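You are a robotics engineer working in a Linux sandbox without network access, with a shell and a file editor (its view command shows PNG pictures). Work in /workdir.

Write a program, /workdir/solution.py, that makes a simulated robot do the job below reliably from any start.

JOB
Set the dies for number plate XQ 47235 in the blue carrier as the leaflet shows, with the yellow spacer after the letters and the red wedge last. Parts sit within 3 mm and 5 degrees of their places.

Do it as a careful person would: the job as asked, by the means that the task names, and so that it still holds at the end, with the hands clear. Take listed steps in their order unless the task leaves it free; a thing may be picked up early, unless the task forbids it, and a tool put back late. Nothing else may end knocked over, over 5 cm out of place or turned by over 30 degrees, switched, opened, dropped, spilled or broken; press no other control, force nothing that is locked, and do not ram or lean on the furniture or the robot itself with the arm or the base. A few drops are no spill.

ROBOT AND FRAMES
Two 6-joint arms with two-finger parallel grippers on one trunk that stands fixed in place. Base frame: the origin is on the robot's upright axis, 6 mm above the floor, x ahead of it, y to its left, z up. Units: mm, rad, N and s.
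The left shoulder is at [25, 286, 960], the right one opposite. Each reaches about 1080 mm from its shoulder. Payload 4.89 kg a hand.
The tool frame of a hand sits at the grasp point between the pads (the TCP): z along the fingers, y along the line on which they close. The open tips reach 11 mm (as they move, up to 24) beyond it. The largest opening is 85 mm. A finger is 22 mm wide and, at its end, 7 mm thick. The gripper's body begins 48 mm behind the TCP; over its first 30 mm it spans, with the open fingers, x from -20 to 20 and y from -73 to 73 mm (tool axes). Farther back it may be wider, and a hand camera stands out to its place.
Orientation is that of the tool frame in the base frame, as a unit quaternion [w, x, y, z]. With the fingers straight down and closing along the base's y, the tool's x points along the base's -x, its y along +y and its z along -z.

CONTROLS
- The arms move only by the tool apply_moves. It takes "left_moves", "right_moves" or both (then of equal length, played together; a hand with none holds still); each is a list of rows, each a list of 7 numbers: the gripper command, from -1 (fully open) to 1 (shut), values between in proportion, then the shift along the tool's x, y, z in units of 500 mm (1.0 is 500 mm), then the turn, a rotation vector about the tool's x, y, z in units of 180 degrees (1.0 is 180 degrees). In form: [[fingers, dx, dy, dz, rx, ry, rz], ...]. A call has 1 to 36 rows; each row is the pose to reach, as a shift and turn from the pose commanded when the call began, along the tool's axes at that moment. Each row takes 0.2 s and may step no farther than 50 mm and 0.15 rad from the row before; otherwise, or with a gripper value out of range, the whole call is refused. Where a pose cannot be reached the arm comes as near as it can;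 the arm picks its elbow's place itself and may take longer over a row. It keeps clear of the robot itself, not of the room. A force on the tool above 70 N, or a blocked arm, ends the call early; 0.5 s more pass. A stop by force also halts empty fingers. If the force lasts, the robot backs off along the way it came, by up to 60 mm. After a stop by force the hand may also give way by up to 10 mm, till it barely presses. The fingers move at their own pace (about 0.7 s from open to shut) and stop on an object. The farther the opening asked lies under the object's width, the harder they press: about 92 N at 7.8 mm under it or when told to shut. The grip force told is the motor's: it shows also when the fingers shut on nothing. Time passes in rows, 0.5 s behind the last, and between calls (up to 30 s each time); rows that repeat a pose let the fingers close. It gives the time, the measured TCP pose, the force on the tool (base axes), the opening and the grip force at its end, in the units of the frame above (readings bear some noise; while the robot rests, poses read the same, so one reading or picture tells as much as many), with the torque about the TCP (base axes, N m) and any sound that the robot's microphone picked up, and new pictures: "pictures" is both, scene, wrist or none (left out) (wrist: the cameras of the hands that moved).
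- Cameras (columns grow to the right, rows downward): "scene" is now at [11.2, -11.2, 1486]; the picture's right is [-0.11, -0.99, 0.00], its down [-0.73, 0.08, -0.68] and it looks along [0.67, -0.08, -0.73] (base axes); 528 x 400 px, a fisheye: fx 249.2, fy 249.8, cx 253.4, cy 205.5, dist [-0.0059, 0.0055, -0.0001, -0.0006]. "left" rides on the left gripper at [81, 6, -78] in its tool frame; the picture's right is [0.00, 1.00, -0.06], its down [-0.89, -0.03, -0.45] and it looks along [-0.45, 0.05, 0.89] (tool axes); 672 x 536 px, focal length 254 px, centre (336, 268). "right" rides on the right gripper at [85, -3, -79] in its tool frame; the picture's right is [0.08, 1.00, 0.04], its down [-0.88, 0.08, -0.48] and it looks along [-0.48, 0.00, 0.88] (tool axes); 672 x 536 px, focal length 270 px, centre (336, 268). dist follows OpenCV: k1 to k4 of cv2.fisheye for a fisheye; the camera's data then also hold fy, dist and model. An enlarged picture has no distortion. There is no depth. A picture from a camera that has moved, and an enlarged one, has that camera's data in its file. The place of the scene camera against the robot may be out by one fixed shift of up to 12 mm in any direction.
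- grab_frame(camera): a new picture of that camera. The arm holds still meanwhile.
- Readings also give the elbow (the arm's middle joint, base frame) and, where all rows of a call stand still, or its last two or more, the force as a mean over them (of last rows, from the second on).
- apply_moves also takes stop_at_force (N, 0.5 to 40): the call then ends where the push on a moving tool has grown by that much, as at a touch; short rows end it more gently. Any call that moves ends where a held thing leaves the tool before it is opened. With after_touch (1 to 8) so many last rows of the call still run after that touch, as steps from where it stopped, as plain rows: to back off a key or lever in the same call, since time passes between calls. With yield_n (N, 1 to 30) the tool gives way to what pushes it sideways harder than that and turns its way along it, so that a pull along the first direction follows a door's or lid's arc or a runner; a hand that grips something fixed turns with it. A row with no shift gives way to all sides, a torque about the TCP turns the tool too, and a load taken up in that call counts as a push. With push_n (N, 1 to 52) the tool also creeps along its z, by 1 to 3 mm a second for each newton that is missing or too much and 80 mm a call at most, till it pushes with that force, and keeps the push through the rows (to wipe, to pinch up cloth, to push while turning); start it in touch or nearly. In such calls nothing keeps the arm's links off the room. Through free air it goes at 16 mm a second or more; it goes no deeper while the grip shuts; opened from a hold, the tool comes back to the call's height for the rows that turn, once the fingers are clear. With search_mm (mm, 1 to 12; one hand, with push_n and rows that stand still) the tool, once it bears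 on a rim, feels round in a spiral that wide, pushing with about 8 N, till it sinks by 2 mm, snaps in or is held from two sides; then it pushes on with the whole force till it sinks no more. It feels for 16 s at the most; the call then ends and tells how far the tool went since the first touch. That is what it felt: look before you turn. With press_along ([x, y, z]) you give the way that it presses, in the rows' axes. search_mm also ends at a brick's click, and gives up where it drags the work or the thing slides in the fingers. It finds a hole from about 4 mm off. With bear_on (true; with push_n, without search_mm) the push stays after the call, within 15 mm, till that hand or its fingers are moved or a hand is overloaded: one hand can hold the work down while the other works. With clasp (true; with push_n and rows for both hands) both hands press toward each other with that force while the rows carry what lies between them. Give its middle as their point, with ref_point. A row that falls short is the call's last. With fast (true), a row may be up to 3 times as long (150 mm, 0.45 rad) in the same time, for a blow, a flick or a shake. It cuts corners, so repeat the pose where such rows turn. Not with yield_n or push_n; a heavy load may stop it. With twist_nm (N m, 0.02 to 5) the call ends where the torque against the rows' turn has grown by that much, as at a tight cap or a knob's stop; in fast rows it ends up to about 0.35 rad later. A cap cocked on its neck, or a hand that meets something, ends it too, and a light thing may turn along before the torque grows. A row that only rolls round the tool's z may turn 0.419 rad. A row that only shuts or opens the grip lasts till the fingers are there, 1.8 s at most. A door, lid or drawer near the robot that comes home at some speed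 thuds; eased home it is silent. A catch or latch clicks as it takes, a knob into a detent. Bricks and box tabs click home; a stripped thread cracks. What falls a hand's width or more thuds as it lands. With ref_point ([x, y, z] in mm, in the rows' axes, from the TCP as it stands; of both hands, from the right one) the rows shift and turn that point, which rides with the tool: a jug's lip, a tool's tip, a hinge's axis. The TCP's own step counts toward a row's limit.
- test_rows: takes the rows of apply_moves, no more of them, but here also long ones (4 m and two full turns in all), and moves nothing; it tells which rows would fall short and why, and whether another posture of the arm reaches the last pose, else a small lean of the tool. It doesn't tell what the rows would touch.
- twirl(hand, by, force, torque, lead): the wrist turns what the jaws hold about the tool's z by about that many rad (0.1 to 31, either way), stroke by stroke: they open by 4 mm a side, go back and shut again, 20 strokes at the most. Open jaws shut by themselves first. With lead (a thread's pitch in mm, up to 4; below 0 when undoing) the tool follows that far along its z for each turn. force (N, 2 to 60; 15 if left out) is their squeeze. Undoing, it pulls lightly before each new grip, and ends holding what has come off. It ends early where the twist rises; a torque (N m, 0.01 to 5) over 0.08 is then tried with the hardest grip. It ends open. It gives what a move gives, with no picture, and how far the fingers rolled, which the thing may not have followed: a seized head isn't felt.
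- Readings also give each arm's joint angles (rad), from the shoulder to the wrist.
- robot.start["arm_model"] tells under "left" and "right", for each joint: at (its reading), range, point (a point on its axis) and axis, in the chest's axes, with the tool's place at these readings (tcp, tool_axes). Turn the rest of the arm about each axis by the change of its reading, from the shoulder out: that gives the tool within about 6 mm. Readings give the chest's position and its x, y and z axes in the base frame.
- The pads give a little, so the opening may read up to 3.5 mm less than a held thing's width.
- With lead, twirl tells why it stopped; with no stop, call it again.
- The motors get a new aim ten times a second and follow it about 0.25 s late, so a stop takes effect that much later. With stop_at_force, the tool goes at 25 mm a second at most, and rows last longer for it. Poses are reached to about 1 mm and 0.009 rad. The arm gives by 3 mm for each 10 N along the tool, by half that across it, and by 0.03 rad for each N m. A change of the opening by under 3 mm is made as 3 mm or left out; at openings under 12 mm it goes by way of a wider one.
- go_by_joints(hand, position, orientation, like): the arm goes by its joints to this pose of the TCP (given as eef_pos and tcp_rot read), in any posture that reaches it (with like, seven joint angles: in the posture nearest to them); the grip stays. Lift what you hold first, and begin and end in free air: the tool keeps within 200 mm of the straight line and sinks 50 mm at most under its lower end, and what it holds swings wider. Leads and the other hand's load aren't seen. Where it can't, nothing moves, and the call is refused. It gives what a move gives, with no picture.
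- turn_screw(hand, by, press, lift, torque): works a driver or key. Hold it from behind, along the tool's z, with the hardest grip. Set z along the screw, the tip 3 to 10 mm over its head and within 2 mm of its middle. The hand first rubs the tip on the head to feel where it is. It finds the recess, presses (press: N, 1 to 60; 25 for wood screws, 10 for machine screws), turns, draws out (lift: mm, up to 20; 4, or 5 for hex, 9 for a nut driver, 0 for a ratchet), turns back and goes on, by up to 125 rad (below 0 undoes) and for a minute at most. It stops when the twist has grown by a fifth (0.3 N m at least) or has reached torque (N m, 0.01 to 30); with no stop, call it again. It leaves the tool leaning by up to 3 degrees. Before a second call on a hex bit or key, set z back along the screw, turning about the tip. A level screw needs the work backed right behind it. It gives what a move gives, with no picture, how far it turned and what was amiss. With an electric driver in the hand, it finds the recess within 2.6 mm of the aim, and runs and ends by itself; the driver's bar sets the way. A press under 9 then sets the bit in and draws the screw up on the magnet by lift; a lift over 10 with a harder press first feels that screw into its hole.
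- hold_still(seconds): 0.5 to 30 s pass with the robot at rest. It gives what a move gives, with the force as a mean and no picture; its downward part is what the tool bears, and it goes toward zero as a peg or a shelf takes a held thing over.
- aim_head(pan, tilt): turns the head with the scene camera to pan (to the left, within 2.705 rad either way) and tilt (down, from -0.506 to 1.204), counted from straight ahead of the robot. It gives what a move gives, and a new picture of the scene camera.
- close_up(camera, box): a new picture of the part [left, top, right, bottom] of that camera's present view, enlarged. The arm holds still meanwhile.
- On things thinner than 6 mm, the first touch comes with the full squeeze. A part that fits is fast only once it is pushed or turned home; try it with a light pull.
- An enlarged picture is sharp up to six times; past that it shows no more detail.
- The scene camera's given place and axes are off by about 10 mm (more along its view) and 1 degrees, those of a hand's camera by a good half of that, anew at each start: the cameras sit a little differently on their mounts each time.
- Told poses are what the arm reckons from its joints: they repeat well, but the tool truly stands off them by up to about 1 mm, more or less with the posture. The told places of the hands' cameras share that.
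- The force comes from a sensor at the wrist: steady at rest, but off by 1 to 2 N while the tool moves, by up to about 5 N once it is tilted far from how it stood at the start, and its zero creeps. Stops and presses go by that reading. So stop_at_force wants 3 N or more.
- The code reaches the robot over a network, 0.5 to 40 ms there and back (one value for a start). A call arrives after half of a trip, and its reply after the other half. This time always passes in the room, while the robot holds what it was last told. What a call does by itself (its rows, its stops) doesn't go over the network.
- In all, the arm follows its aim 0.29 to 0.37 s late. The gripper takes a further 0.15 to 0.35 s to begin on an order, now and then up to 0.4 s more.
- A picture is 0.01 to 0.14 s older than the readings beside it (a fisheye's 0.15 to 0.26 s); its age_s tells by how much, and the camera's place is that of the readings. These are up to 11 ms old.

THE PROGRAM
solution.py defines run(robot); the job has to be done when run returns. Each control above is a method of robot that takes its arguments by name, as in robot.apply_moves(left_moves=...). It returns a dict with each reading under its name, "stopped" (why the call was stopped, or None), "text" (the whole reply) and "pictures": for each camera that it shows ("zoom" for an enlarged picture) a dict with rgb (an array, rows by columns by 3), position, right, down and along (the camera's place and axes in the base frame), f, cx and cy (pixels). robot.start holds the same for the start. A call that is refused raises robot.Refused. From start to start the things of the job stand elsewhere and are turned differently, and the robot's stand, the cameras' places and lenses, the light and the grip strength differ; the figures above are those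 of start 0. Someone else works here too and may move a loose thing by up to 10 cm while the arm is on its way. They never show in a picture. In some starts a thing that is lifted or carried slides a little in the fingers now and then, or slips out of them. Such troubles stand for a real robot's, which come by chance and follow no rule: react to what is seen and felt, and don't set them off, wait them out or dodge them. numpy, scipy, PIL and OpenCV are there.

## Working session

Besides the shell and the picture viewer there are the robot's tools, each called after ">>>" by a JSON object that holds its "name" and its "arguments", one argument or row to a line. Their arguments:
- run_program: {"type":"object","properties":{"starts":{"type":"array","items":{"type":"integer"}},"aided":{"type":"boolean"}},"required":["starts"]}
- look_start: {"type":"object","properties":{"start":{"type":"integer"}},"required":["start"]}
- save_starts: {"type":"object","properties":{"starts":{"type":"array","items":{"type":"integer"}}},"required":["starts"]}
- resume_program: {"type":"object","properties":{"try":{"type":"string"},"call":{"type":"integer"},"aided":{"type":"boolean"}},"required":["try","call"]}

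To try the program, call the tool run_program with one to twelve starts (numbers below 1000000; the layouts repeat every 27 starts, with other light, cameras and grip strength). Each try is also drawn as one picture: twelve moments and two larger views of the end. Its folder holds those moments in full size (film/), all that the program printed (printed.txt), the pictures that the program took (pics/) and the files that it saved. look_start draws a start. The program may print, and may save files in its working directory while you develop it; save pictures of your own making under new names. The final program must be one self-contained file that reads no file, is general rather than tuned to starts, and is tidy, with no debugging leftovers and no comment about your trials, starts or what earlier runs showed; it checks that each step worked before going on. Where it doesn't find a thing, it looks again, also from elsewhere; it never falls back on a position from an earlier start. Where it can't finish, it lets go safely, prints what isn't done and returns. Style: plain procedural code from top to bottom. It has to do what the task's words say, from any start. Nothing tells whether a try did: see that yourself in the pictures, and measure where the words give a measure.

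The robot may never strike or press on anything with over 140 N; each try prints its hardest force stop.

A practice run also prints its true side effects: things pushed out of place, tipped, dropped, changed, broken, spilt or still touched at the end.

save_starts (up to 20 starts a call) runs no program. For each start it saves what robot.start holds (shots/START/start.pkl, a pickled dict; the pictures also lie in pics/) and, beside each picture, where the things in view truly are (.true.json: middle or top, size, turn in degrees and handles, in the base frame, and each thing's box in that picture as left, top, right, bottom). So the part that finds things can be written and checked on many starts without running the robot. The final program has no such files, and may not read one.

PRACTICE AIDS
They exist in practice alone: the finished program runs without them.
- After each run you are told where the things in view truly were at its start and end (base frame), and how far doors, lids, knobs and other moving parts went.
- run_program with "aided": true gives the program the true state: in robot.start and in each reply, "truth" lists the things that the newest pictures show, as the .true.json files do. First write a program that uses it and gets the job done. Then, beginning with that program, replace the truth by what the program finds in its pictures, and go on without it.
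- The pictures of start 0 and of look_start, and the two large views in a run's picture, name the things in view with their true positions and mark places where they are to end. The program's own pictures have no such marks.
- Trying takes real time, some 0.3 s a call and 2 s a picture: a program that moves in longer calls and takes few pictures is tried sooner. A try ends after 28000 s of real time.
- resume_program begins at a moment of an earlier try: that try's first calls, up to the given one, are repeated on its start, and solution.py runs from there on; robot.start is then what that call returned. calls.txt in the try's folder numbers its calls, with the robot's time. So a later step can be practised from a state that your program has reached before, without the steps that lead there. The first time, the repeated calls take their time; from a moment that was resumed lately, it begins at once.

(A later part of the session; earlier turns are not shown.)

>>> {"name": "run_program", "arguments": {
  "starts": [4,11,12,13,15,16,17,18,19,27,29],
  "aided": true
}}

```text
start 4: the program ran to its end; ended at 469 s after 260 calls; force stops 0; side effects: none; picture: runs/020_start4/film.png
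truly, at the start (base frame, mm): letter x die middle [686.0, -84.0, 750.0], turned -76.0 degrees; letter q die middle [919.0, 356.0, 750.0], turned -71.0 degrees; seal spacer middle [718.0, 406.0, 748.0], turned 12.0 degrees; figure four die middle [805.0, -277.0, 750.0], turned 105.0 degrees; figure seven die middle [885.0, -49.0, 750.0], turned -53.0 degrees; figure two die middle [910.0, -140.0, 750.0], turned -120.0 degrees; figure three die middle [886.0, 407.0, 750.0], turned 99.0 degrees; figure five die middle [890.0, -297.0, 750.0], turned 28.0 degrees; locking wedge middle [795.0, 399.0, 757.0], turned -4.0 degrees; die carrier middle [794.0, 64.0, 749.0], turned -93.0 degrees; figure eight die middle [819.0, -158.0, 750.0], turned -93.0 degrees; letter k die middle [765.0, 286.0, 750.0], turned -93.0 degrees; die pan middle [822.0, 62.0, 741.0], turned -93.0 degrees
truly, at the end (base frame, mm): letter x die middle [802.0, 190.0, 763.0], turned -93.0 degrees; letter q die middle [799.0, 159.0, 763.0], turned -93.0 degrees; seal spacer middle [798.0, 128.0, 762.0], turned -93.0 degrees; figure four die middle [796.0, 96.0, 763.0], turned -93.0 degrees; figure seven die middle [794.0, 65.0, 763.0], turned -93.0 degrees; figure two die middle [792.0, 34.0, 763.0], turned -93.0 degrees; figure three die middle [790.0, 3.0, 763.0], turned -93.0 degrees; figure five die middle [789.0, -29.0, 763.0], turned -94.0 degrees; locking wedge middle [786.0, -61.0, 770.0], turned -94.0 degrees; letter k die middle [765.0, 286.0, 750.0], turned -93.0 degrees
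260 All nine parts sit in their slots.
260 real 468 s

start 11: the program ran to its end; ended at 386 s after 213 calls; force stops 0; side effects: none; picture: runs/020_start11/film.png
truly, at the start (base frame, mm): letter x die middle [869.0, 275.0, 752.0], turned -26.0 degrees; letter q die middle [721.0, -304.0, 752.0], turned 165.0 degrees; seal spacer middle [883.0, -71.0, 751.0], turned -87.0 degrees; figure four die middle [715.0, -395.0, 748.0], turned 80.0 degrees; figure seven die middle [757.0, 406.0, 752.0], turned -99.0 degrees; figure two die middle [712.0, -175.0, 752.0], turned 15.0 degrees; figure three die middle [893.0, 176.0, 752.0], turned 12.0 degrees; figure five die middle [895.0, 66.0, 752.0], turned -60.0 degrees; locking wedge middle [929.0, -293.0, 759.0], turned 32.0 degrees; figure eight die middle [824.0, -173.0, 752.0], turned -87.0 degrees; letter k die middle [723.0, 257.0, 752.0], turned -87.0 degrees; die carrier middle [776.0, 42.0, 752.0], turned -87.0 degrees; die pan middle [804.0, 44.0, 744.0], turned -87.0 degrees
truly, at the end (base frame, mm): letter x die middle [769.0, 166.0, 765.0], turned -87.0 degrees; letter q die middle [771.0, 135.0, 765.0], turned -87.0 degrees; seal spacer middle [773.0, 105.0, 764.0], turned 93.0 degrees; figure four die middle [775.0, 74.0, 765.0], turned -87.0 degrees; figure seven die middle [776.0, 44.0, 765.0], turned -87.0 degrees; figure two die middle [778.0, 13.0, 765.0], turned -87.0 degrees; figure three die middle [779.0, -18.0, 765.0], turned -87.0 degrees; figure five die middle [780.0, -48.0, 765.0], turned -87.0 degrees; locking wedge middle [782.0, -80.0, 772.0], turned 93.0 degrees; letter k die middle [723.0, 257.0, 752.0], turned -87.0 degrees; figure one die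 middle [802.0, 261.0, 752.0], turned -87.0 degrees
213 All nine parts sit in their slots.
213 real 349 s

start 12: the program ran to its end; ended at 530 s after 284 calls; force stops 0; side effects: none; picture: runs/020_start12/film.png
truly, at the start (base frame, mm): letter x die middle [695.0, -104.0, 760.0], turned 11.0 degrees; letter q die middle [699.0, 311.0, 760.0], turned 48.0 degrees; seal spacer middle [795.0, 384.0, 759.0], turned -93.0 degrees; figure four die middle [768.0, -450.0, 756.0], turned 30.0 degrees; figure seven die middle [902.0, -60.0, 760.0], turned 92.0 degrees; figure two die middle [838.0, 302.0, 760.0], turned 69.0 degrees; figure three die middle [904.0, 136.0, 760.0], turned 138.0 degrees; figure five die middle [922.0, -297.0, 760.0], turned 14.0 degrees; locking wedge middle [920.0, -202.0, 767.0], turned 119.0 degrees; letter k die middle [736.0, 238.0, 760.0], turned -86.0 degrees; figure one die middle [815.0, 243.0, 760.0], turned -86.0 degrees; die carrier middle [792.0, 19.0, 760.0], turned -86.0 degrees; die pan middle [819.0, 21.0, 751.0], turned -86.0 degrees; figure eight die middle [843.0, -200.0, 760.0], turned -86.0 degrees
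truly, at the end (base frame, mm): letter x die middle [784.0, 146.0, 774.0], turned -86.0 degrees; letter q die middle [786.0, 115.0, 774.0], turned -86.0 degrees; seal spacer middle [788.0, 83.0, 772.0], turned -86.0 degrees; figure four die middle [790.0, 52.0, 774.0], turned -86.0 degrees; figure seven die middle [792.0, 21.0, 774.0], turned -86.0 degrees; figure two die middle [794.0, -11.0, 774.0], turned -86.0 degrees; figure three die middle [796.0, -42.0, 774.0], turned -86.0 degrees; figure five die middle [798.0, -74.0, 774.0], turned -86.0 degrees; locking wedge middle [800.0, -106.0, 781.0], turned 94.0 degrees; letter k die middle [736.0, 238.0, 760.0], turned -86.0 degrees
204 Trying again: wedge does not lie flat in its slot.
224 Trying again: wedge does not lie flat in its slot.
230 Trying again: wedge is not where it was.
251 Trying again: wedge does not lie flat in its slot.
261 Trying again: wedge is not where it was.
284 All nine parts sit in their slots.
284 real 519 s

start 13: the program ran to its end; ended at 451 s after 248 calls; force stops 0; side effects: none; picture: runs/020_start13/film.png
truly, at the start (base frame, mm): letter x die middle [643.0, -350.0, 747.0], turned -35.0 degrees; letter q die middle [671.0, 17.0, 747.0], turned -75.0 degrees; seal spacer middle [910.0, 152.0, 745.0], turned -62.0 degrees; figure four die middle [889.0, -132.0, 747.0], turned -111.0 degrees; figure seven die middle [644.0, -196.0, 747.0], turned 83.0 degrees; figure two die middle [812.0, 310.0, 747.0], turned 77.0 degrees; figure three die middle [845.0, -192.0, 747.0], turned -75.0 degrees; figure five die middle [732.0, -316.0, 747.0], turned -107.0 degrees; locking wedge middle [908.0, 256.0, 754.0], turned -63.0 degrees; letter k die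 middle [743.0, 189.0, 747.0], turned -96.0 degrees; figure one die middle [823.0, 181.0, 747.0], turned -96.0 degrees; die carrier middle [763.0, -37.0, 746.0], turned -96.0 degrees; die pan middle [792.0, -40.0, 737.0], turned -96.0 degrees; figure eight die middle [779.0, -262.0, 747.0], turned -96.0 degrees
truly, at the end (base frame, mm): letter x die middle [776.0, 93.0, 760.0], turned -96.0 degrees; letter q die middle [773.0, 61.0, 760.0], turned -96.0 degrees; seal spacer middle [770.0, 29.0, 759.0], turned -96.0 degrees; figure four die middle [767.0, -3.0, 760.0], turned -96.0 degrees; figure seven die middle [763.0, -35.0, 760.0], turned -96.0 degrees; figure two die middle [760.0, -68.0, 760.0], turned -96.0 degrees; figure three die middle [757.0, -100.0, 760.0], turned -96.0 degrees; figure five die middle [754.0, -132.0, 760.0], turned -96.0 degrees; locking wedge middle [750.0, -166.0, 768.0], turned -96.0 degrees; figure eight die middle [779.0, -262.0, 747.0], turned -96.0 degrees; letter k die middle [743.0, 189.0, 747.0], turned -96.0 degrees
105 Trying again: the right hand did not get through: stopped in row 5 (right hand): the held thing left the tool; the commanded pose is now the measured one.
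147 Trying again: the right hand did not get through: stopped in row 11 (right hand): the held thing left the tool; the commanded pose is now the measured one.
248 All nine parts sit in their slots.
248 real 426 s

start 15: the program ran to its end; ended at 195 s after 113 calls; force stops 0; side effects: none; picture: runs/020_start15/film.png
truly, at the start (base frame, mm): letter x die middle [745.0, 90.0, 765.0], turned 143.0 degrees; letter q die middle [952.0, -19.0, 765.0], turned -130.0 degrees; seal spacer middle [922.0, -233.0, 763.0], turned 63.0 degrees; figure four die middle [807.0, 397.0, 765.0], turned 13.0 degrees; figure seven die middle [779.0, -290.0, 765.0], turned -55.0 degrees; figure two die middle [847.0, -414.0, 760.0], turned 132.0 degrees; figure three die middle [968.0, 250.0, 765.0], turned -67.0 degrees; figure five die middle [793.0, -194.0, 765.0], turned 32.0 degrees; locking wedge middle [959.0, 416.0, 771.0], turned 135.0 degrees; letter k die middle [796.0, 284.0, 765.0], turned -88.0 degrees; figure one die middle [878.0, 286.0, 765.0], turned -88.0 degrees; figure eight die middle [893.0, -163.0, 765.0], turned -88.0 degrees; die carrier middle [847.0, 60.0, 764.0], turned -88.0 degrees
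truly, at the end (base frame, mm): letter x die middle [745.0, 90.0, 765.0], turned 143.0 degrees; letter q die middle [952.0, -19.0, 765.0], turned -130.0 degrees; seal spacer middle [922.0, -233.0, 763.0], turned 63.0 degrees; figure four die middle [807.0, 397.0, 765.0], turned 13.0 degrees; figure seven die middle [779.0, -290.0, 765.0], turned -55.0 degrees; figure two die middle [847.0, -414.0, 760.0], turned 132.0 degrees; figure three die middle [968.0, 250.0, 765.0], turned -67.0 degrees; figure five die middle [793.0, -194.0, 765.0], turned 32.0 degrees; locking wedge middle [959.0, 416.0, 771.0], turned 135.0 degrees; letter k die middle [796.0, 284.0, 765.0], turned -88.0 degrees
112 Giving up: the views of the carrier do not agree.
113 Not set: X, Q, spacer, 4, 7, 2, 3, 5, wedge.
113 real 164 s

start 16: the program ran to its end; ended at 531 s after 276 calls; force stops 0; side effects: none; picture: runs/020_start16/film.png
truly, at the start (base frame, mm): letter x die middle [961.0, -236.0, 759.0], turned -159.0 degrees; letter q die middle [837.0, 417.0, 754.0], turned -42.0 degrees; seal spacer middle [779.0, -289.0, 758.0], turned 127.0 degrees; figure four die middle [939.0, -408.0, 759.0], turned -124.0 degrees; figure seven die middle [787.0, -386.0, 759.0], turned 132.0 degrees; figure two die middle [771.0, -435.0, 759.0], turned 53.0 degrees; figure three die middle [871.0, 304.0, 759.0], turned 143.0 degrees; figure five die middle [926.0, 220.0, 759.0], turned -95.0 degrees; locking wedge middle [954.0, 23.0, 766.0], turned -128.0 degrees; letter k die middle [789.0, 162.0, 759.0], turned -86.0 degrees; figure one die middle [871.0, 168.0, 759.0], turned -86.0 degrees; die carrier middle [848.0, -54.0, 759.0], turned -86.0 degrees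; figure eight die middle [902.0, -271.0, 759.0], turned -86.0 degrees; die pan middle [877.0, -52.0, 750.0], turned -86.0 degrees
truly, at the end (base frame, mm): letter x die middle [839.0, 74.0, 773.0], turned -86.0 degrees; letter q die middle [841.0, 42.0, 773.0], turned -86.0 degrees; seal spacer middle [843.0, 10.0, 771.0], turned -86.0 degrees; figure four die middle [846.0, -21.0, 773.0], turned -86.0 degrees; figure seven die middle [848.0, -53.0, 773.0], turned -86.0 degrees; figure two die middle [850.0, -85.0, 773.0], turned -86.0 degrees; figure three die middle [852.0, -117.0, 773.0], turned -86.0 degrees; figure five die middle [855.0, -149.0, 773.0], turned -86.0 degrees; locking wedge middle [857.0, -182.0, 780.0], turned -86.0 degrees
102 Trying again: the right hand did not get through: stopped in row 4 (right hand): the held thing left the tool; the commanded pose is now the measured one.
134 Trying again: 7 did not get down to its spot.
276 All nine parts sit in their slots.
276 real 494 s

start 17: the program ran to its end; ended at 587 s after 321 calls; force stops 0; side effects: none; picture: runs/020_start17/film.png
truly, at the start (base frame, mm): letter x die middle [725.0, -45.0, 752.0], turned 178.0 degrees; letter q die middle [903.0, -103.0, 752.0], turned 132.0 degrees; seal spacer middle [933.0, 328.0, 750.0], turned -82.0 degrees; figure four die middle [954.0, 233.0, 752.0], turned 84.0 degrees; figure seven die middle [726.0, 87.0, 752.0], turned 9.0 degrees; figure two die middle [849.0, -374.0, 752.0], turned 15.0 degrees; figure three die middle [787.0, -289.0, 752.0], turned -127.0 degrees; figure five die middle [698.0, -232.0, 752.0], turned -116.0 degrees; locking wedge middle [916.0, 57.0, 759.0], turned -60.0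 degrees; letter k die middle [781.0, 196.0, 752.0], turned -94.0 degrees; figure eight die middle [829.0, -239.0, 752.0], turned -94.0 degrees; die carrier middle [808.0, -22.0, 751.0], turned -94.0 degrees
truly, at the end (base frame, mm): letter x die middle [817.0, 110.0, 765.0], turned -94.0 degrees; letter q die middle [815.0, 77.0, 765.0], turned -94.0 degrees; seal spacer middle [813.0, 45.0, 764.0], turned 86.0 degrees; figure four die middle [810.0, 12.0, 765.0], turned -94.0 degrees; figure seven die middle [808.0, -20.0, 765.0], turned -94.0 degrees; figure two die middle [806.0, -53.0, 765.0], turned -94.0 degrees; figure three die middle [803.0, -85.0, 765.0], turned -94.0 degrees; figure five die middle [801.0, -118.0, 765.0], turned -94.0 degrees; locking wedge middle [798.0, -153.0, 772.0], turned -94.0 degrees
40 Trying again: X is not where it was.
89 Trying again: the right hand did not get through: stopped in row 12 (right hand): the held thing left the tool; the commanded pose is now the measured one.
122 Trying again: the left hand did not get through: stopped in row 4 (left hand): the held thing left the tool; the commanded pose is now the measured one.
134 Trying again: the left hand did not get through: stopped in row 9 (left hand): the held thing left the tool; the commanded pose is now the measured one.
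247 Trying again: the right hand did not get through: stopped in row 4 (right hand): the held thing left the tool; the commanded pose is now the measured one.
291 Trying again: wedge does not lie flat in its slot.
321 All nine parts sit in their slots.
321 real 571 s

start 18: the program ran to its end; ended at 514 s after 274 calls; force stops 0; side effects: none; picture: runs/020_start18/film.png
truly, at the start (base frame, mm): letter x die middle [829.0, -200.0, 747.0], turned 57.0 degrees; letter q die middle [947.0, -227.0, 747.0], turned 89.0 degrees; seal spacer middle [946.0, -160.0, 746.0], turned -44.0 degrees; figure four die middle [924.0, 183.0, 747.0], turned -64.0 degrees; figure seven die middle [929.0, 330.0, 747.0], turned -33.0 degrees; figure two die middle [931.0, 31.0, 747.0], turned -176.0 degrees; figure three die middle [960.0, 590.0, 742.0], turned -57.0 degrees; figure five die middle [781.0, -269.0, 747.0], turned -71.0 degrees; locking wedge middle [901.0, 472.0, 754.0], turned -67.0 degrees; letter k die middle [764.0, 316.0, 747.0], turned -87.0 degrees; figure one die middle [849.0, 320.0, 747.0], turned -87.0 degrees; die carrier middle [820.0, 106.0, 747.0], turned -87.0 degrees
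truly, at the end (base frame, mm): letter x die middle [814.0, 234.0, 760.0], turned -87.0 degrees; letter q die middle [816.0, 202.0, 760.0], turned -87.0 degrees; seal spacer middle [817.0, 170.0, 759.0], turned 93.0 degrees; figure four die middle [819.0, 139.0, 760.0], turned -87.0 degrees; figure seven die middle [821.0, 107.0, 760.0], turned -87.0 degrees; figure two die middle [822.0, 76.0, 760.0], turned -87.0 degrees; figure three die middle [823.0, 44.0, 760.0], turned -87.0 degrees; figure five die middle [826.0, 12.0, 760.0], turned -87.0 degrees; locking wedge middle [827.0, -21.0, 767.0], turned -87.0 degrees; letter k die middle [765.0, 316.0, 747.0], turned -87.0 degrees
114 Trying again: the right hand did not get through: stopped in row 2 (right hand): the held thing left the tool; the commanded pose is now the measured one.
221 Trying again: the right hand did not get through: stopped in row 7 (right hand): the held thing left the tool; the commanded pose is now the measured one.
251 Trying again: the left hand did not get through: stopped in row 4 (left hand): the held thing left the tool; the commanded pose is now the measured one.
274 All nine parts sit in their slots.
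274 real 466 s

start 19: the program ran to its end; ended at 398 s after 217 calls; force stops 0; side effects: none; picture: runs/020_start19/film.png
truly, at the start (base frame, mm): letter x die middle [825.0, 329.0, 764.0], turned 96.0 degrees; letter q die middle [889.0, 15.0, 764.0], turned 110.0 degrees; seal spacer middle [847.0, -248.0, 763.0], turned 64.0 degrees; figure four die middle [655.0, 297.0, 764.0], turned -157.0 degrees; figure seven die middle [889.0, 222.0, 764.0], turned 159.0 degrees; figure two die middle [906.0, -305.0, 764.0], turned 50.0 degrees; figure three die middle [812.0, 476.0, 759.0], turned 63.0 degrees; figure five die middle [745.0, -225.0, 764.0], turned -164.0 degrees; locking wedge middle [913.0, -218.0, 771.0], turned -121.0 degrees; letter k die middle [706.0, 240.0, 764.0], turned -84.0 degrees; figure one die middle [788.0, 248.0, 764.0], turned -84.0 degrees; figure eight die middle [831.0, -194.0, 764.0], turned -84.0 degrees; die carrier middle [771.0, 23.0, 764.0], turned -84.0 degrees
truly, at the end (base frame, mm): letter x die middle [759.0, 148.0, 777.0], turned -84.0 degrees; letter q die middle [762.0, 117.0, 777.0], turned -84.0 degrees; seal spacer middle [765.0, 86.0, 776.0], turned -84.0 degrees; figure four die middle [768.0, 55.0, 777.0], turned -84.0 degrees; figure seven die middle [771.0, 25.0, 777.0], turned -84.0 degrees; figure two die middle [774.0, -6.0, 777.0], turned -84.0 degrees; figure three die middle [777.0, -37.0, 777.0], turned -84.0 degrees; figure five die middle [780.0, -67.0, 777.0], turned -84.0 degrees; locking wedge middle [783.0, -100.0, 784.0], turned 95.0 degrees; letter k die middle [706.0, 240.0, 764.0], turned -84.0 degrees; figure one die middle [788.0, 248.0, 764.0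], turned -84.0 degrees
196 Trying again: wedge is not where it was.
217 All nine parts sit in their slots.
217 real 375 s

start 27: the program ran to its end; ended at 385 s after 210 calls; force stops 0; side effects: none; picture: runs/020_start27/film.png
truly, at the start (base frame, mm): letter x die middle [713.0, -174.0, 750.0], turned -95.0 degrees; letter q die middle [864.0, 136.0, 750.0], turned 142.0 degrees; seal spacer middle [916.0, -150.0, 748.0], turned 158.0 degrees; figure four die middle [846.0, 378.0, 750.0], turned -141.0 degrees; figure seven die middle [743.0, 382.0, 750.0], turned 44.0 degrees; figure two die middle [722.0, -382.0, 745.0], turned -68.0 degrees; figure three die middle [900.0, -250.0, 750.0], turned 111.0 degrees; figure five die middle [881.0, 33.0, 750.0], turned -114.0 degrees; locking wedge middle [871.0, -371.0, 751.0], turned -131.0 degrees; letter k die middle [695.0, 283.0, 750.0], turned -83.0 degrees; die carrier middle [764.0, 70.0, 749.0], turned -83.0 degrees; die pan middle [793.0, 73.0, 741.0], turned -83.0 degrees; figure one die middle [777.0, 293.0, 750.0], turned -83.0 degrees; figure eight die middle [827.0, -144.0, 750.0], turned -83.0 degrees
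truly, at the end (base frame, mm): letter x die middle [750.0, 195.0, 763.0], turned -83.0 degrees; letter q die middle [753.0, 164.0, 763.0], turned -83.0 degrees; seal spacer middle [757.0, 133.0, 761.0], turned -83.0 degrees; figure four die middle [760.0, 102.0, 763.0], turned -83.0 degrees; figure seven die middle [764.0, 71.0, 763.0], turned -83.0 degrees; figure two die middle [767.0, 40.0, 763.0], turned -83.0 degrees; figure three die middle [771.0, 9.0, 763.0], turned -83.0 degrees; figure five die middle [774.0, -22.0, 763.0], turned -83.0 degrees; locking wedge middle [778.0, -55.0, 770.0], turned -84.0 degrees; letter k die middle [695.0, 283.0, 750.0], turned -83.0 degrees; figure one die middle [777.0, 293.0, 750.0], turned -83.0 degrees
210 All nine parts sit in their slots.
210 real 363 s

start 29: the program ran to its end; ended at 404 s after 217 calls; force stops 0; side effects: none; picture: runs/020_start29/film.png
truly, at the start (base frame, mm): letter x die middle [781.0, -335.0, 750.0], turned -47.0 degrees; letter q die middle [909.0, -2.0, 750.0], turned -43.0 degrees; seal spacer middle [851.0, -346.0, 748.0], turned 94.0 degrees; figure four die middle [811.0, 282.0, 750.0], turned 109.0 degrees; figure seven die middle [881.0, 350.0, 745.0], turned 179.0 degrees; figure two die middle [814.0, -511.0, 745.0], turned -98.0 degrees; figure three die middle [896.0, -129.0, 750.0], turned -11.0 degrees; figure five die middle [948.0, 161.0, 750.0], turned -53.0 degrees; locking wedge middle [908.0, -191.0, 756.0], turned -78.0 degrees; letter k die middle [776.0, 130.0, 750.0], turned -91.0 degrees; figure one die middle [855.0, 128.0, 750.0], turned -91.0 degrees; die carrier middle [812.0, -82.0, 749.0], turned -91.0 degrees; die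 pan middle [840.0, -83.0, 741.0], turned -91.0 degrees; figure eight die middle [844.0, -294.0, 750.0], turned -91.0 degrees
truly, at the end (base frame, mm): letter x die middle [816.0, 44.0, 763.0], turned -91.0 degrees; letter q die middle [815.0, 13.0, 763.0], turned -91.0 degrees; seal spacer middle [814.0, -18.0, 762.0], turned 89.0 degrees; figure four die middle [813.0, -49.0, 763.0], turned -91.0 degrees; figure seven die middle [813.0, -81.0, 763.0], turned -91.0 degrees; figure two die middle [812.0, -112.0, 763.0], turned -91.0 degrees; figure three die middle [811.0, -143.0, 763.0], turned -91.0 degrees; figure five die middle [810.0, -174.0, 763.0], turned -92.0 degrees; locking wedge middle [809.0, -206.0, 770.0], turned -92.0 degrees
99 Trying again: 4 is not where it was.
217 All nine parts sit in their slots.
217 real 374 s
```

```bash
cd /workdir && python3 dev/ev.py 020
```

```text
020_start11 flat: slope<1.2 merit>0.90 dz -1.1..0.1 | seat x -1.6..-0.2 y -0.3..0.5 | carrier>0.98 F5 | moved: 
020_start12 flat: slope<8.3 merit>0.77 dz -1.6..-0.7 | seat x -2.1..0.2 y -0.5..0.4 | carrier>0.98 F8 | moved: 
020_start13 flat: slope<1.5 merit>0.89 dz -2.4..-0.9 | seat x -2.0..0.4 y -0.4..0.7 | carrier>0.94 F5 | moved: 
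020_start15 flat: slope<0.0 merit>0.00 dz 0.0..0.0 | seat x 0.0..0.0 y 0.0..0.0 | carrier>0.00 F0 | moved: 
020_start16 flat: slope<1.9 merit>0.89 dz -1.5..-0.9 | seat x -2.0..0.3 y -0.4..0.5 | carrier>0.97 F4 | moved: 
020_start17 flat: slope<4.6 merit>0.89 dz -0.9..0.3 | seat x -2.1..1.5 y -0.7..0.3 | carrier>0.93 F11 | moved: 
020_start18 flat: slope<0.4 merit>0.85 dz -1.8..-0.6 | seat x -1.9..0.2 y -0.5..0.6 | carrier>0.98 F6 | moved: 
020_start19 flat: slope<0.5 merit>0.89 dz -1.1..-0.0 | seat x -2.1..-0.2 y -0.5..0.5 | carrier>0.98 F3 | moved: 
020_start27 flat: slope<2.1 merit>0.91 dz -0.9..-0.2 | seat x -2.1..0.0 y -0.3..0.5 | carrier>0.95 F5 | moved: 
020_start29 flat: slope<1.2 merit>0.89 dz -1.2..-0.5 | seat x -1.9..-0.0 y -0.6..0.3 | carrier>0.95 F7 | moved: 
020_start4 flat: slope<0.9 merit>0.85 dz -1.5..-0.5 | seat x -2.1..0.2 y -0.7..0.5 | carrier>0.97 F12 | moved: 
```

```bash
cd /workdir && ls dev runs | head -100 && wc -l dev/p*.py && cat dev/p1.py
```

```text
dev:
ba0.py
ba1.py
ba2.py
ba3.py
build.py
data
dbg.py
drops.py
ed.py
ev.py
glyphs.pkl
glyphs.py
glyphs2.pkl
lib0.py
mk.sh
mont.py
p1.py
p2.py
p3.py
p4.py
p5.py
poses0.pkl
refine_glyphs.py
replay.py
resume.py
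signs.txt
sol.py
t1.py
t2.py
t3.py
t4.py
t5.py
t6.py
t7.py
t8.py
truth.py
vis0.py
x0.npy

runs:
002_start0
003_start3
004_start0
005_start0
006_start0
007_start0
008_start0
009_start0
010_start0
011_start1
011_start3
012_start1
013_start2
013_start7
014_start1
014_start7
015_start1
016_start2
017_start2
018_start10
018_start14
018_start5
018_start6
018_start8
018_start9
019_start6
020_start11
020_start12
020_start13
020_start15
020_start16
020_start17
020_start18
020_start19
020_start27
020_start29
020_start4
  203 dev/p1.py
  381 dev/p2.py
  350 dev/p3.py
  167 dev/p4.py
  289 dev/p5.py
 1390 total
"""Set the dies of number plate XQ 47235, the spacer and the wedge in the blue carrier.

Both hand cameras are first trued up on the carrier's white rim. Then each part, in the leaflet's order, is
found by its shape, gripped by its ends, measured in the fingers, lowered into the pocket and checked there.
A part that no hand can take straight to its place is first set down on a free spot of the pan.

Poses are 4 x 4 matrices in the base frame, in mm and rad. A part's frame lies in the middle of its top face,
x along its width and y up its sign. The carrier's lies in the middle of its rim's top, x towards the wedge.
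"""
from itertools import product

import cv2
import numpy as np
from scipy.ndimage import gaussian_filter1d
from scipy.optimize import least_squares
from scipy.spatial.transform import Rotation

ORDER = ["X", "Q", "spacer", "4", "7", "2", "3", "5", "wedge"]
EITHER_WAY = ("spacer", "wedge")

# Proportions of the things. One common factor, job["size"], is measured and scales them all.
WIDTH, LENGTH, HEIGHT = 31.1, 52.8, 18.1
FACE = (15.28, 26.13)                   # half sides of a die's top, less its rounded edges
RELIEF = 2.6                            # height of a sign
RINGS = (12.74, 10.87, 9.38)            # the spacer's rings: place, outer and inner radius
HANDLE = (6.2, 18.4, 16.0)              # the wedge's handle: half sides and height
TAPER = (3.9, 5.9)                      # the chamfer round the wedge's foot: width and height
RIM, POCKET, PLATE = (147.8, 33.4), (141.2, 26.8), (154.5, 49.0)    # half sides
POCKET_DEPTH, CARRIER_HEIGHT = 6.8, 19.9
PITCH = 31.35
PAN_RIM, PAN_FLOOR = 8.0, 5.0           # the pan's rim over its floor, and its floor over the bench

# A die's plain faces: the die's half sides with that face up, and the turn that brings it up.
PLAIN = {"back": ((WIDTH / 2, LENGTH / 2, HEIGHT / 2), (0, np.pi, 0)),
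         "side": ((HEIGHT / 2, LENGTH / 2, WIDTH / 2), (0, np.pi / 2, 0)),
         "end": ((WIDTH / 2, HEIGHT / 2, LENGTH / 2), (np.pi / 2, 0, 0))}

@@SIGNS@@
# The arm: upper arm and forearm together, sideways offset of the wrist, its last link, and the tool.
ARM, WRIST_OFFSET, WRIST_LINK, TOOL = 817.0, 134.0, 100.0, 242.0
MAX_ROLL = np.radians(172.5)
MAX_OPENING, FINGER_HALF_WIDTH = 85.0, 11.0
SIDE = {"left": 1, "right": -1}
DOWN = np.diag([-1.0, 1.0, -1.0, 1.0])

BENCH = (800.0, 0.0, 760.0)             # where the search for the carrier begins
HOVER = 45.0                            # a hand looks at a part from this far over its grip
CARRY = 25.0                            # a carried part's foot stays this far over the carrier's rim

# How far a fit may plausibly stray from its guess, along and about the thing's own axes.
LEVEL = (5, 5, 5, 0, 0, 0.1)
LOOSE = (5, 5, 10, 0.1, 0.1, 0.1)
IN_PLANE = (3, 3, 0, 0, 0, 0.03)
GRIPPED = (5, 1, 3, 0, 0.1, 0.01)


class Trouble(Exception):
    """A step did not work."""


# ---------------------------------------------------------------- geometry

def frame(shift=(0, 0, 0), turn=(0, 0, 0)):
    pose = np.eye(4)
    pose[:3, :3] = cv2.Rodrigues(np.array(turn, float))[0]
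    pose[:3, 3] = shift
    return pose


def level(position, yaw):
    return frame(position, (0, 0, yaw))


def raised(pose, height):
    return frame((0, 0, height)) @ pose


def yaw_of(pose):
    return np.arctan2(pose[1, 0], pose[0, 0])


def levelled(pose):
    return level(pose[:3, 3], yaw_of(pose))


def slope_of(pose):
    return np.arccos(np.clip(pose[2, 2], -1, 1))


def wrapped(angle):
    return (angle + np.pi) % (2 * np.pi) - np.pi


def placed(pose, points):
    return np.asarray(points) @ pose[:3, :3].T + pose[:3, 3]


def local(pose, points):
    return (np.asarray(points) - pose[:3, 3]) @ pose[:3, :3]


def offset(origin, pose):
    """The shift and the rotation vector that lead from origin to pose, in origin's axes."""
    step = np.linalg.inv(origin) @ pose
    return step[:3, 3], Rotation.from_matrix(step[:3, :3]).as_rotvec()


def box(pose, half, low, high):
    """An upright box in a thing's frame, as its middle's pose and its half sides."""
    return pose @ frame((0, 0, (low + high) / 2)), np.array([half[0], half[1], (high - low) / 2])


def corners(solid):
    return placed(solid[0], np.array(list(product((-1, 1), repeat=3))) * solid[1])


def turned(pose, turn, size):
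    """A part's pose after a turn about its middle."""
    middle = frame((0, 0, -HEIGHT / 2 * size))
    return pose @ middle @ frame(turn=turn) @ np.linalg.inv(middle)


def part_boxes(name, pose, size):
    boxes = [box(pose, (WIDTH / 2 * size, LENGTH / 2 * size), -HEIGHT * size, 0)]
    if name == "wedge":
        boxes.append(box(pose, np.multiply(HANDLE, size), 0, HANDLE[2] * size))
    elif name != "spacer":
        boxes.append(box(pose, (12 * size, 23 * size), 0, RELIEF * size))
    return boxes


def wall_boxes(pose, inner, outer, low, high):
    """The four walls of a rectangular rim."""
    middle, thick = np.add(outer, inner) / 2, np.subtract(outer, inner) / 2
    return ([box(pose @ frame((sign * middle[0], 0, 0)), (thick[0], outer[1]), low, high) for sign in (1, -1)]
            + [box(pose @ frame((0, sign * middle[1], 0)), (outer[0], thick[1]), low, high) for sign in (1, -1)])


def clearance(first, second):
    """A lower bound of the gap between two sets of boxes; below 0 where two of them may overlap."""
    (poses, halves), (others, other_halves) = (map(np.array, zip(*boxes)) for boxes in (first, second))
    between = others[None, :, :3, 3] - poses[:, None, :3, 3]
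    cosines = np.abs(np.einsum("aki,bkj->abij", poses[:, :3, :3], others[:, :3, :3]))
    ours = (np.abs(np.einsum("abk,aki->abi", between, poses[:, :3, :3])) - halves[:, None]
            - np.einsum("abij,bj->abi", cosines, other_halves))
    theirs = (np.abs(np.einsum("abk,bkj->abj", between, others[:, :3, :3])) - other_halves
              - np.einsum("abij,ai->abj", cosines, halves))
    return np.maximum(ours, theirs).max(2).min()


def hidden(points, eye, boxes):
    """Which points have a box between them and the eye."""
    blocked = np.zeros(len(points), bool)
    for pose, half in boxes:
        start = local(pose, points)
        way = local(pose, eye) - start + 1e-9
        first, second = (-half + 0.3 - start) / way, (half - 0.3 - start) / way
        enter, leave = np.minimum(first, second).max(1), np.maximum(first, second).min(1)
        blocked |= (enter < leave) & (leave > 0)
    return blocked


def rectangle(half):
    return np.array([(1, 1), (-1, 1), (-1, -1), (1, -1)]) * np.asarray(half[:2])


def outlines(name):
    """The dark marks on a part's top, as polygons that have the dark on their left."""
    if name == "spacer":
        angles = np.linspace(0, 2 * np.pi, 36, endpoint=False)
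        circle = np.c_[np.cos(angles), np.sin(angles)]
        return [ring + (0, y) for y in (RINGS[0], -RINGS[0]) for ring in (circle * RINGS[1], circle[::-1] * RINGS[2])]
    return [np.array([corner.split(",") for corner in loop.split()], float) / 10 for loop in SIGNS[name].split("|")]


def wedge_corners():
    """The corners of the wedge's body, and those of its handle."""
    half, origin = np.array([WIDTH, LENGTH]) / 2, np.eye(4)
    body = [corners(box(origin, half, TAPER[1] - HEIGHT, 0)), corners(box(origin, half - TAPER[0], -HEIGHT, 0))]
    return np.vstack(body), corners(box(origin, HANDLE, 0, HANDLE[2]))


def wedge_shadows(eye):
    """The outlines that the wedge's body and handle cast on its top's plane from the eye, with their heights."""
    shadows = []
    for points in wedge_corners():
        points[:, :2] = eye[:2] + (points[:, :2] - eye[:2]) * eye[2] / (eye[2] - points[:, 2:])
        shadows.append(points[cv2.convexHull(np.float32(points[:, :2]), returnPoints=False)[:, 0]])
    return shadows


def along(polygon, step):
    """Points along a polygon's sides, and the level outward normals there."""
    polygon = np.pad(polygon, ((0, 0), (0, 3 - polygon.shape[1])))
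    points, normals = [], []
    for start, side in zip(polygon, np.roll(polygon, -1, axis=0) - polygon):
        length = np.hypot(*side[:2])
        count = int(np.ceil(length / step))
        points += [start + side * (k + 0.5) / count for k in range(count)]
        normals += [(side[1] / length, -side[0] / length, 0)] * count
    return np.array(points), np.array(normals)
```

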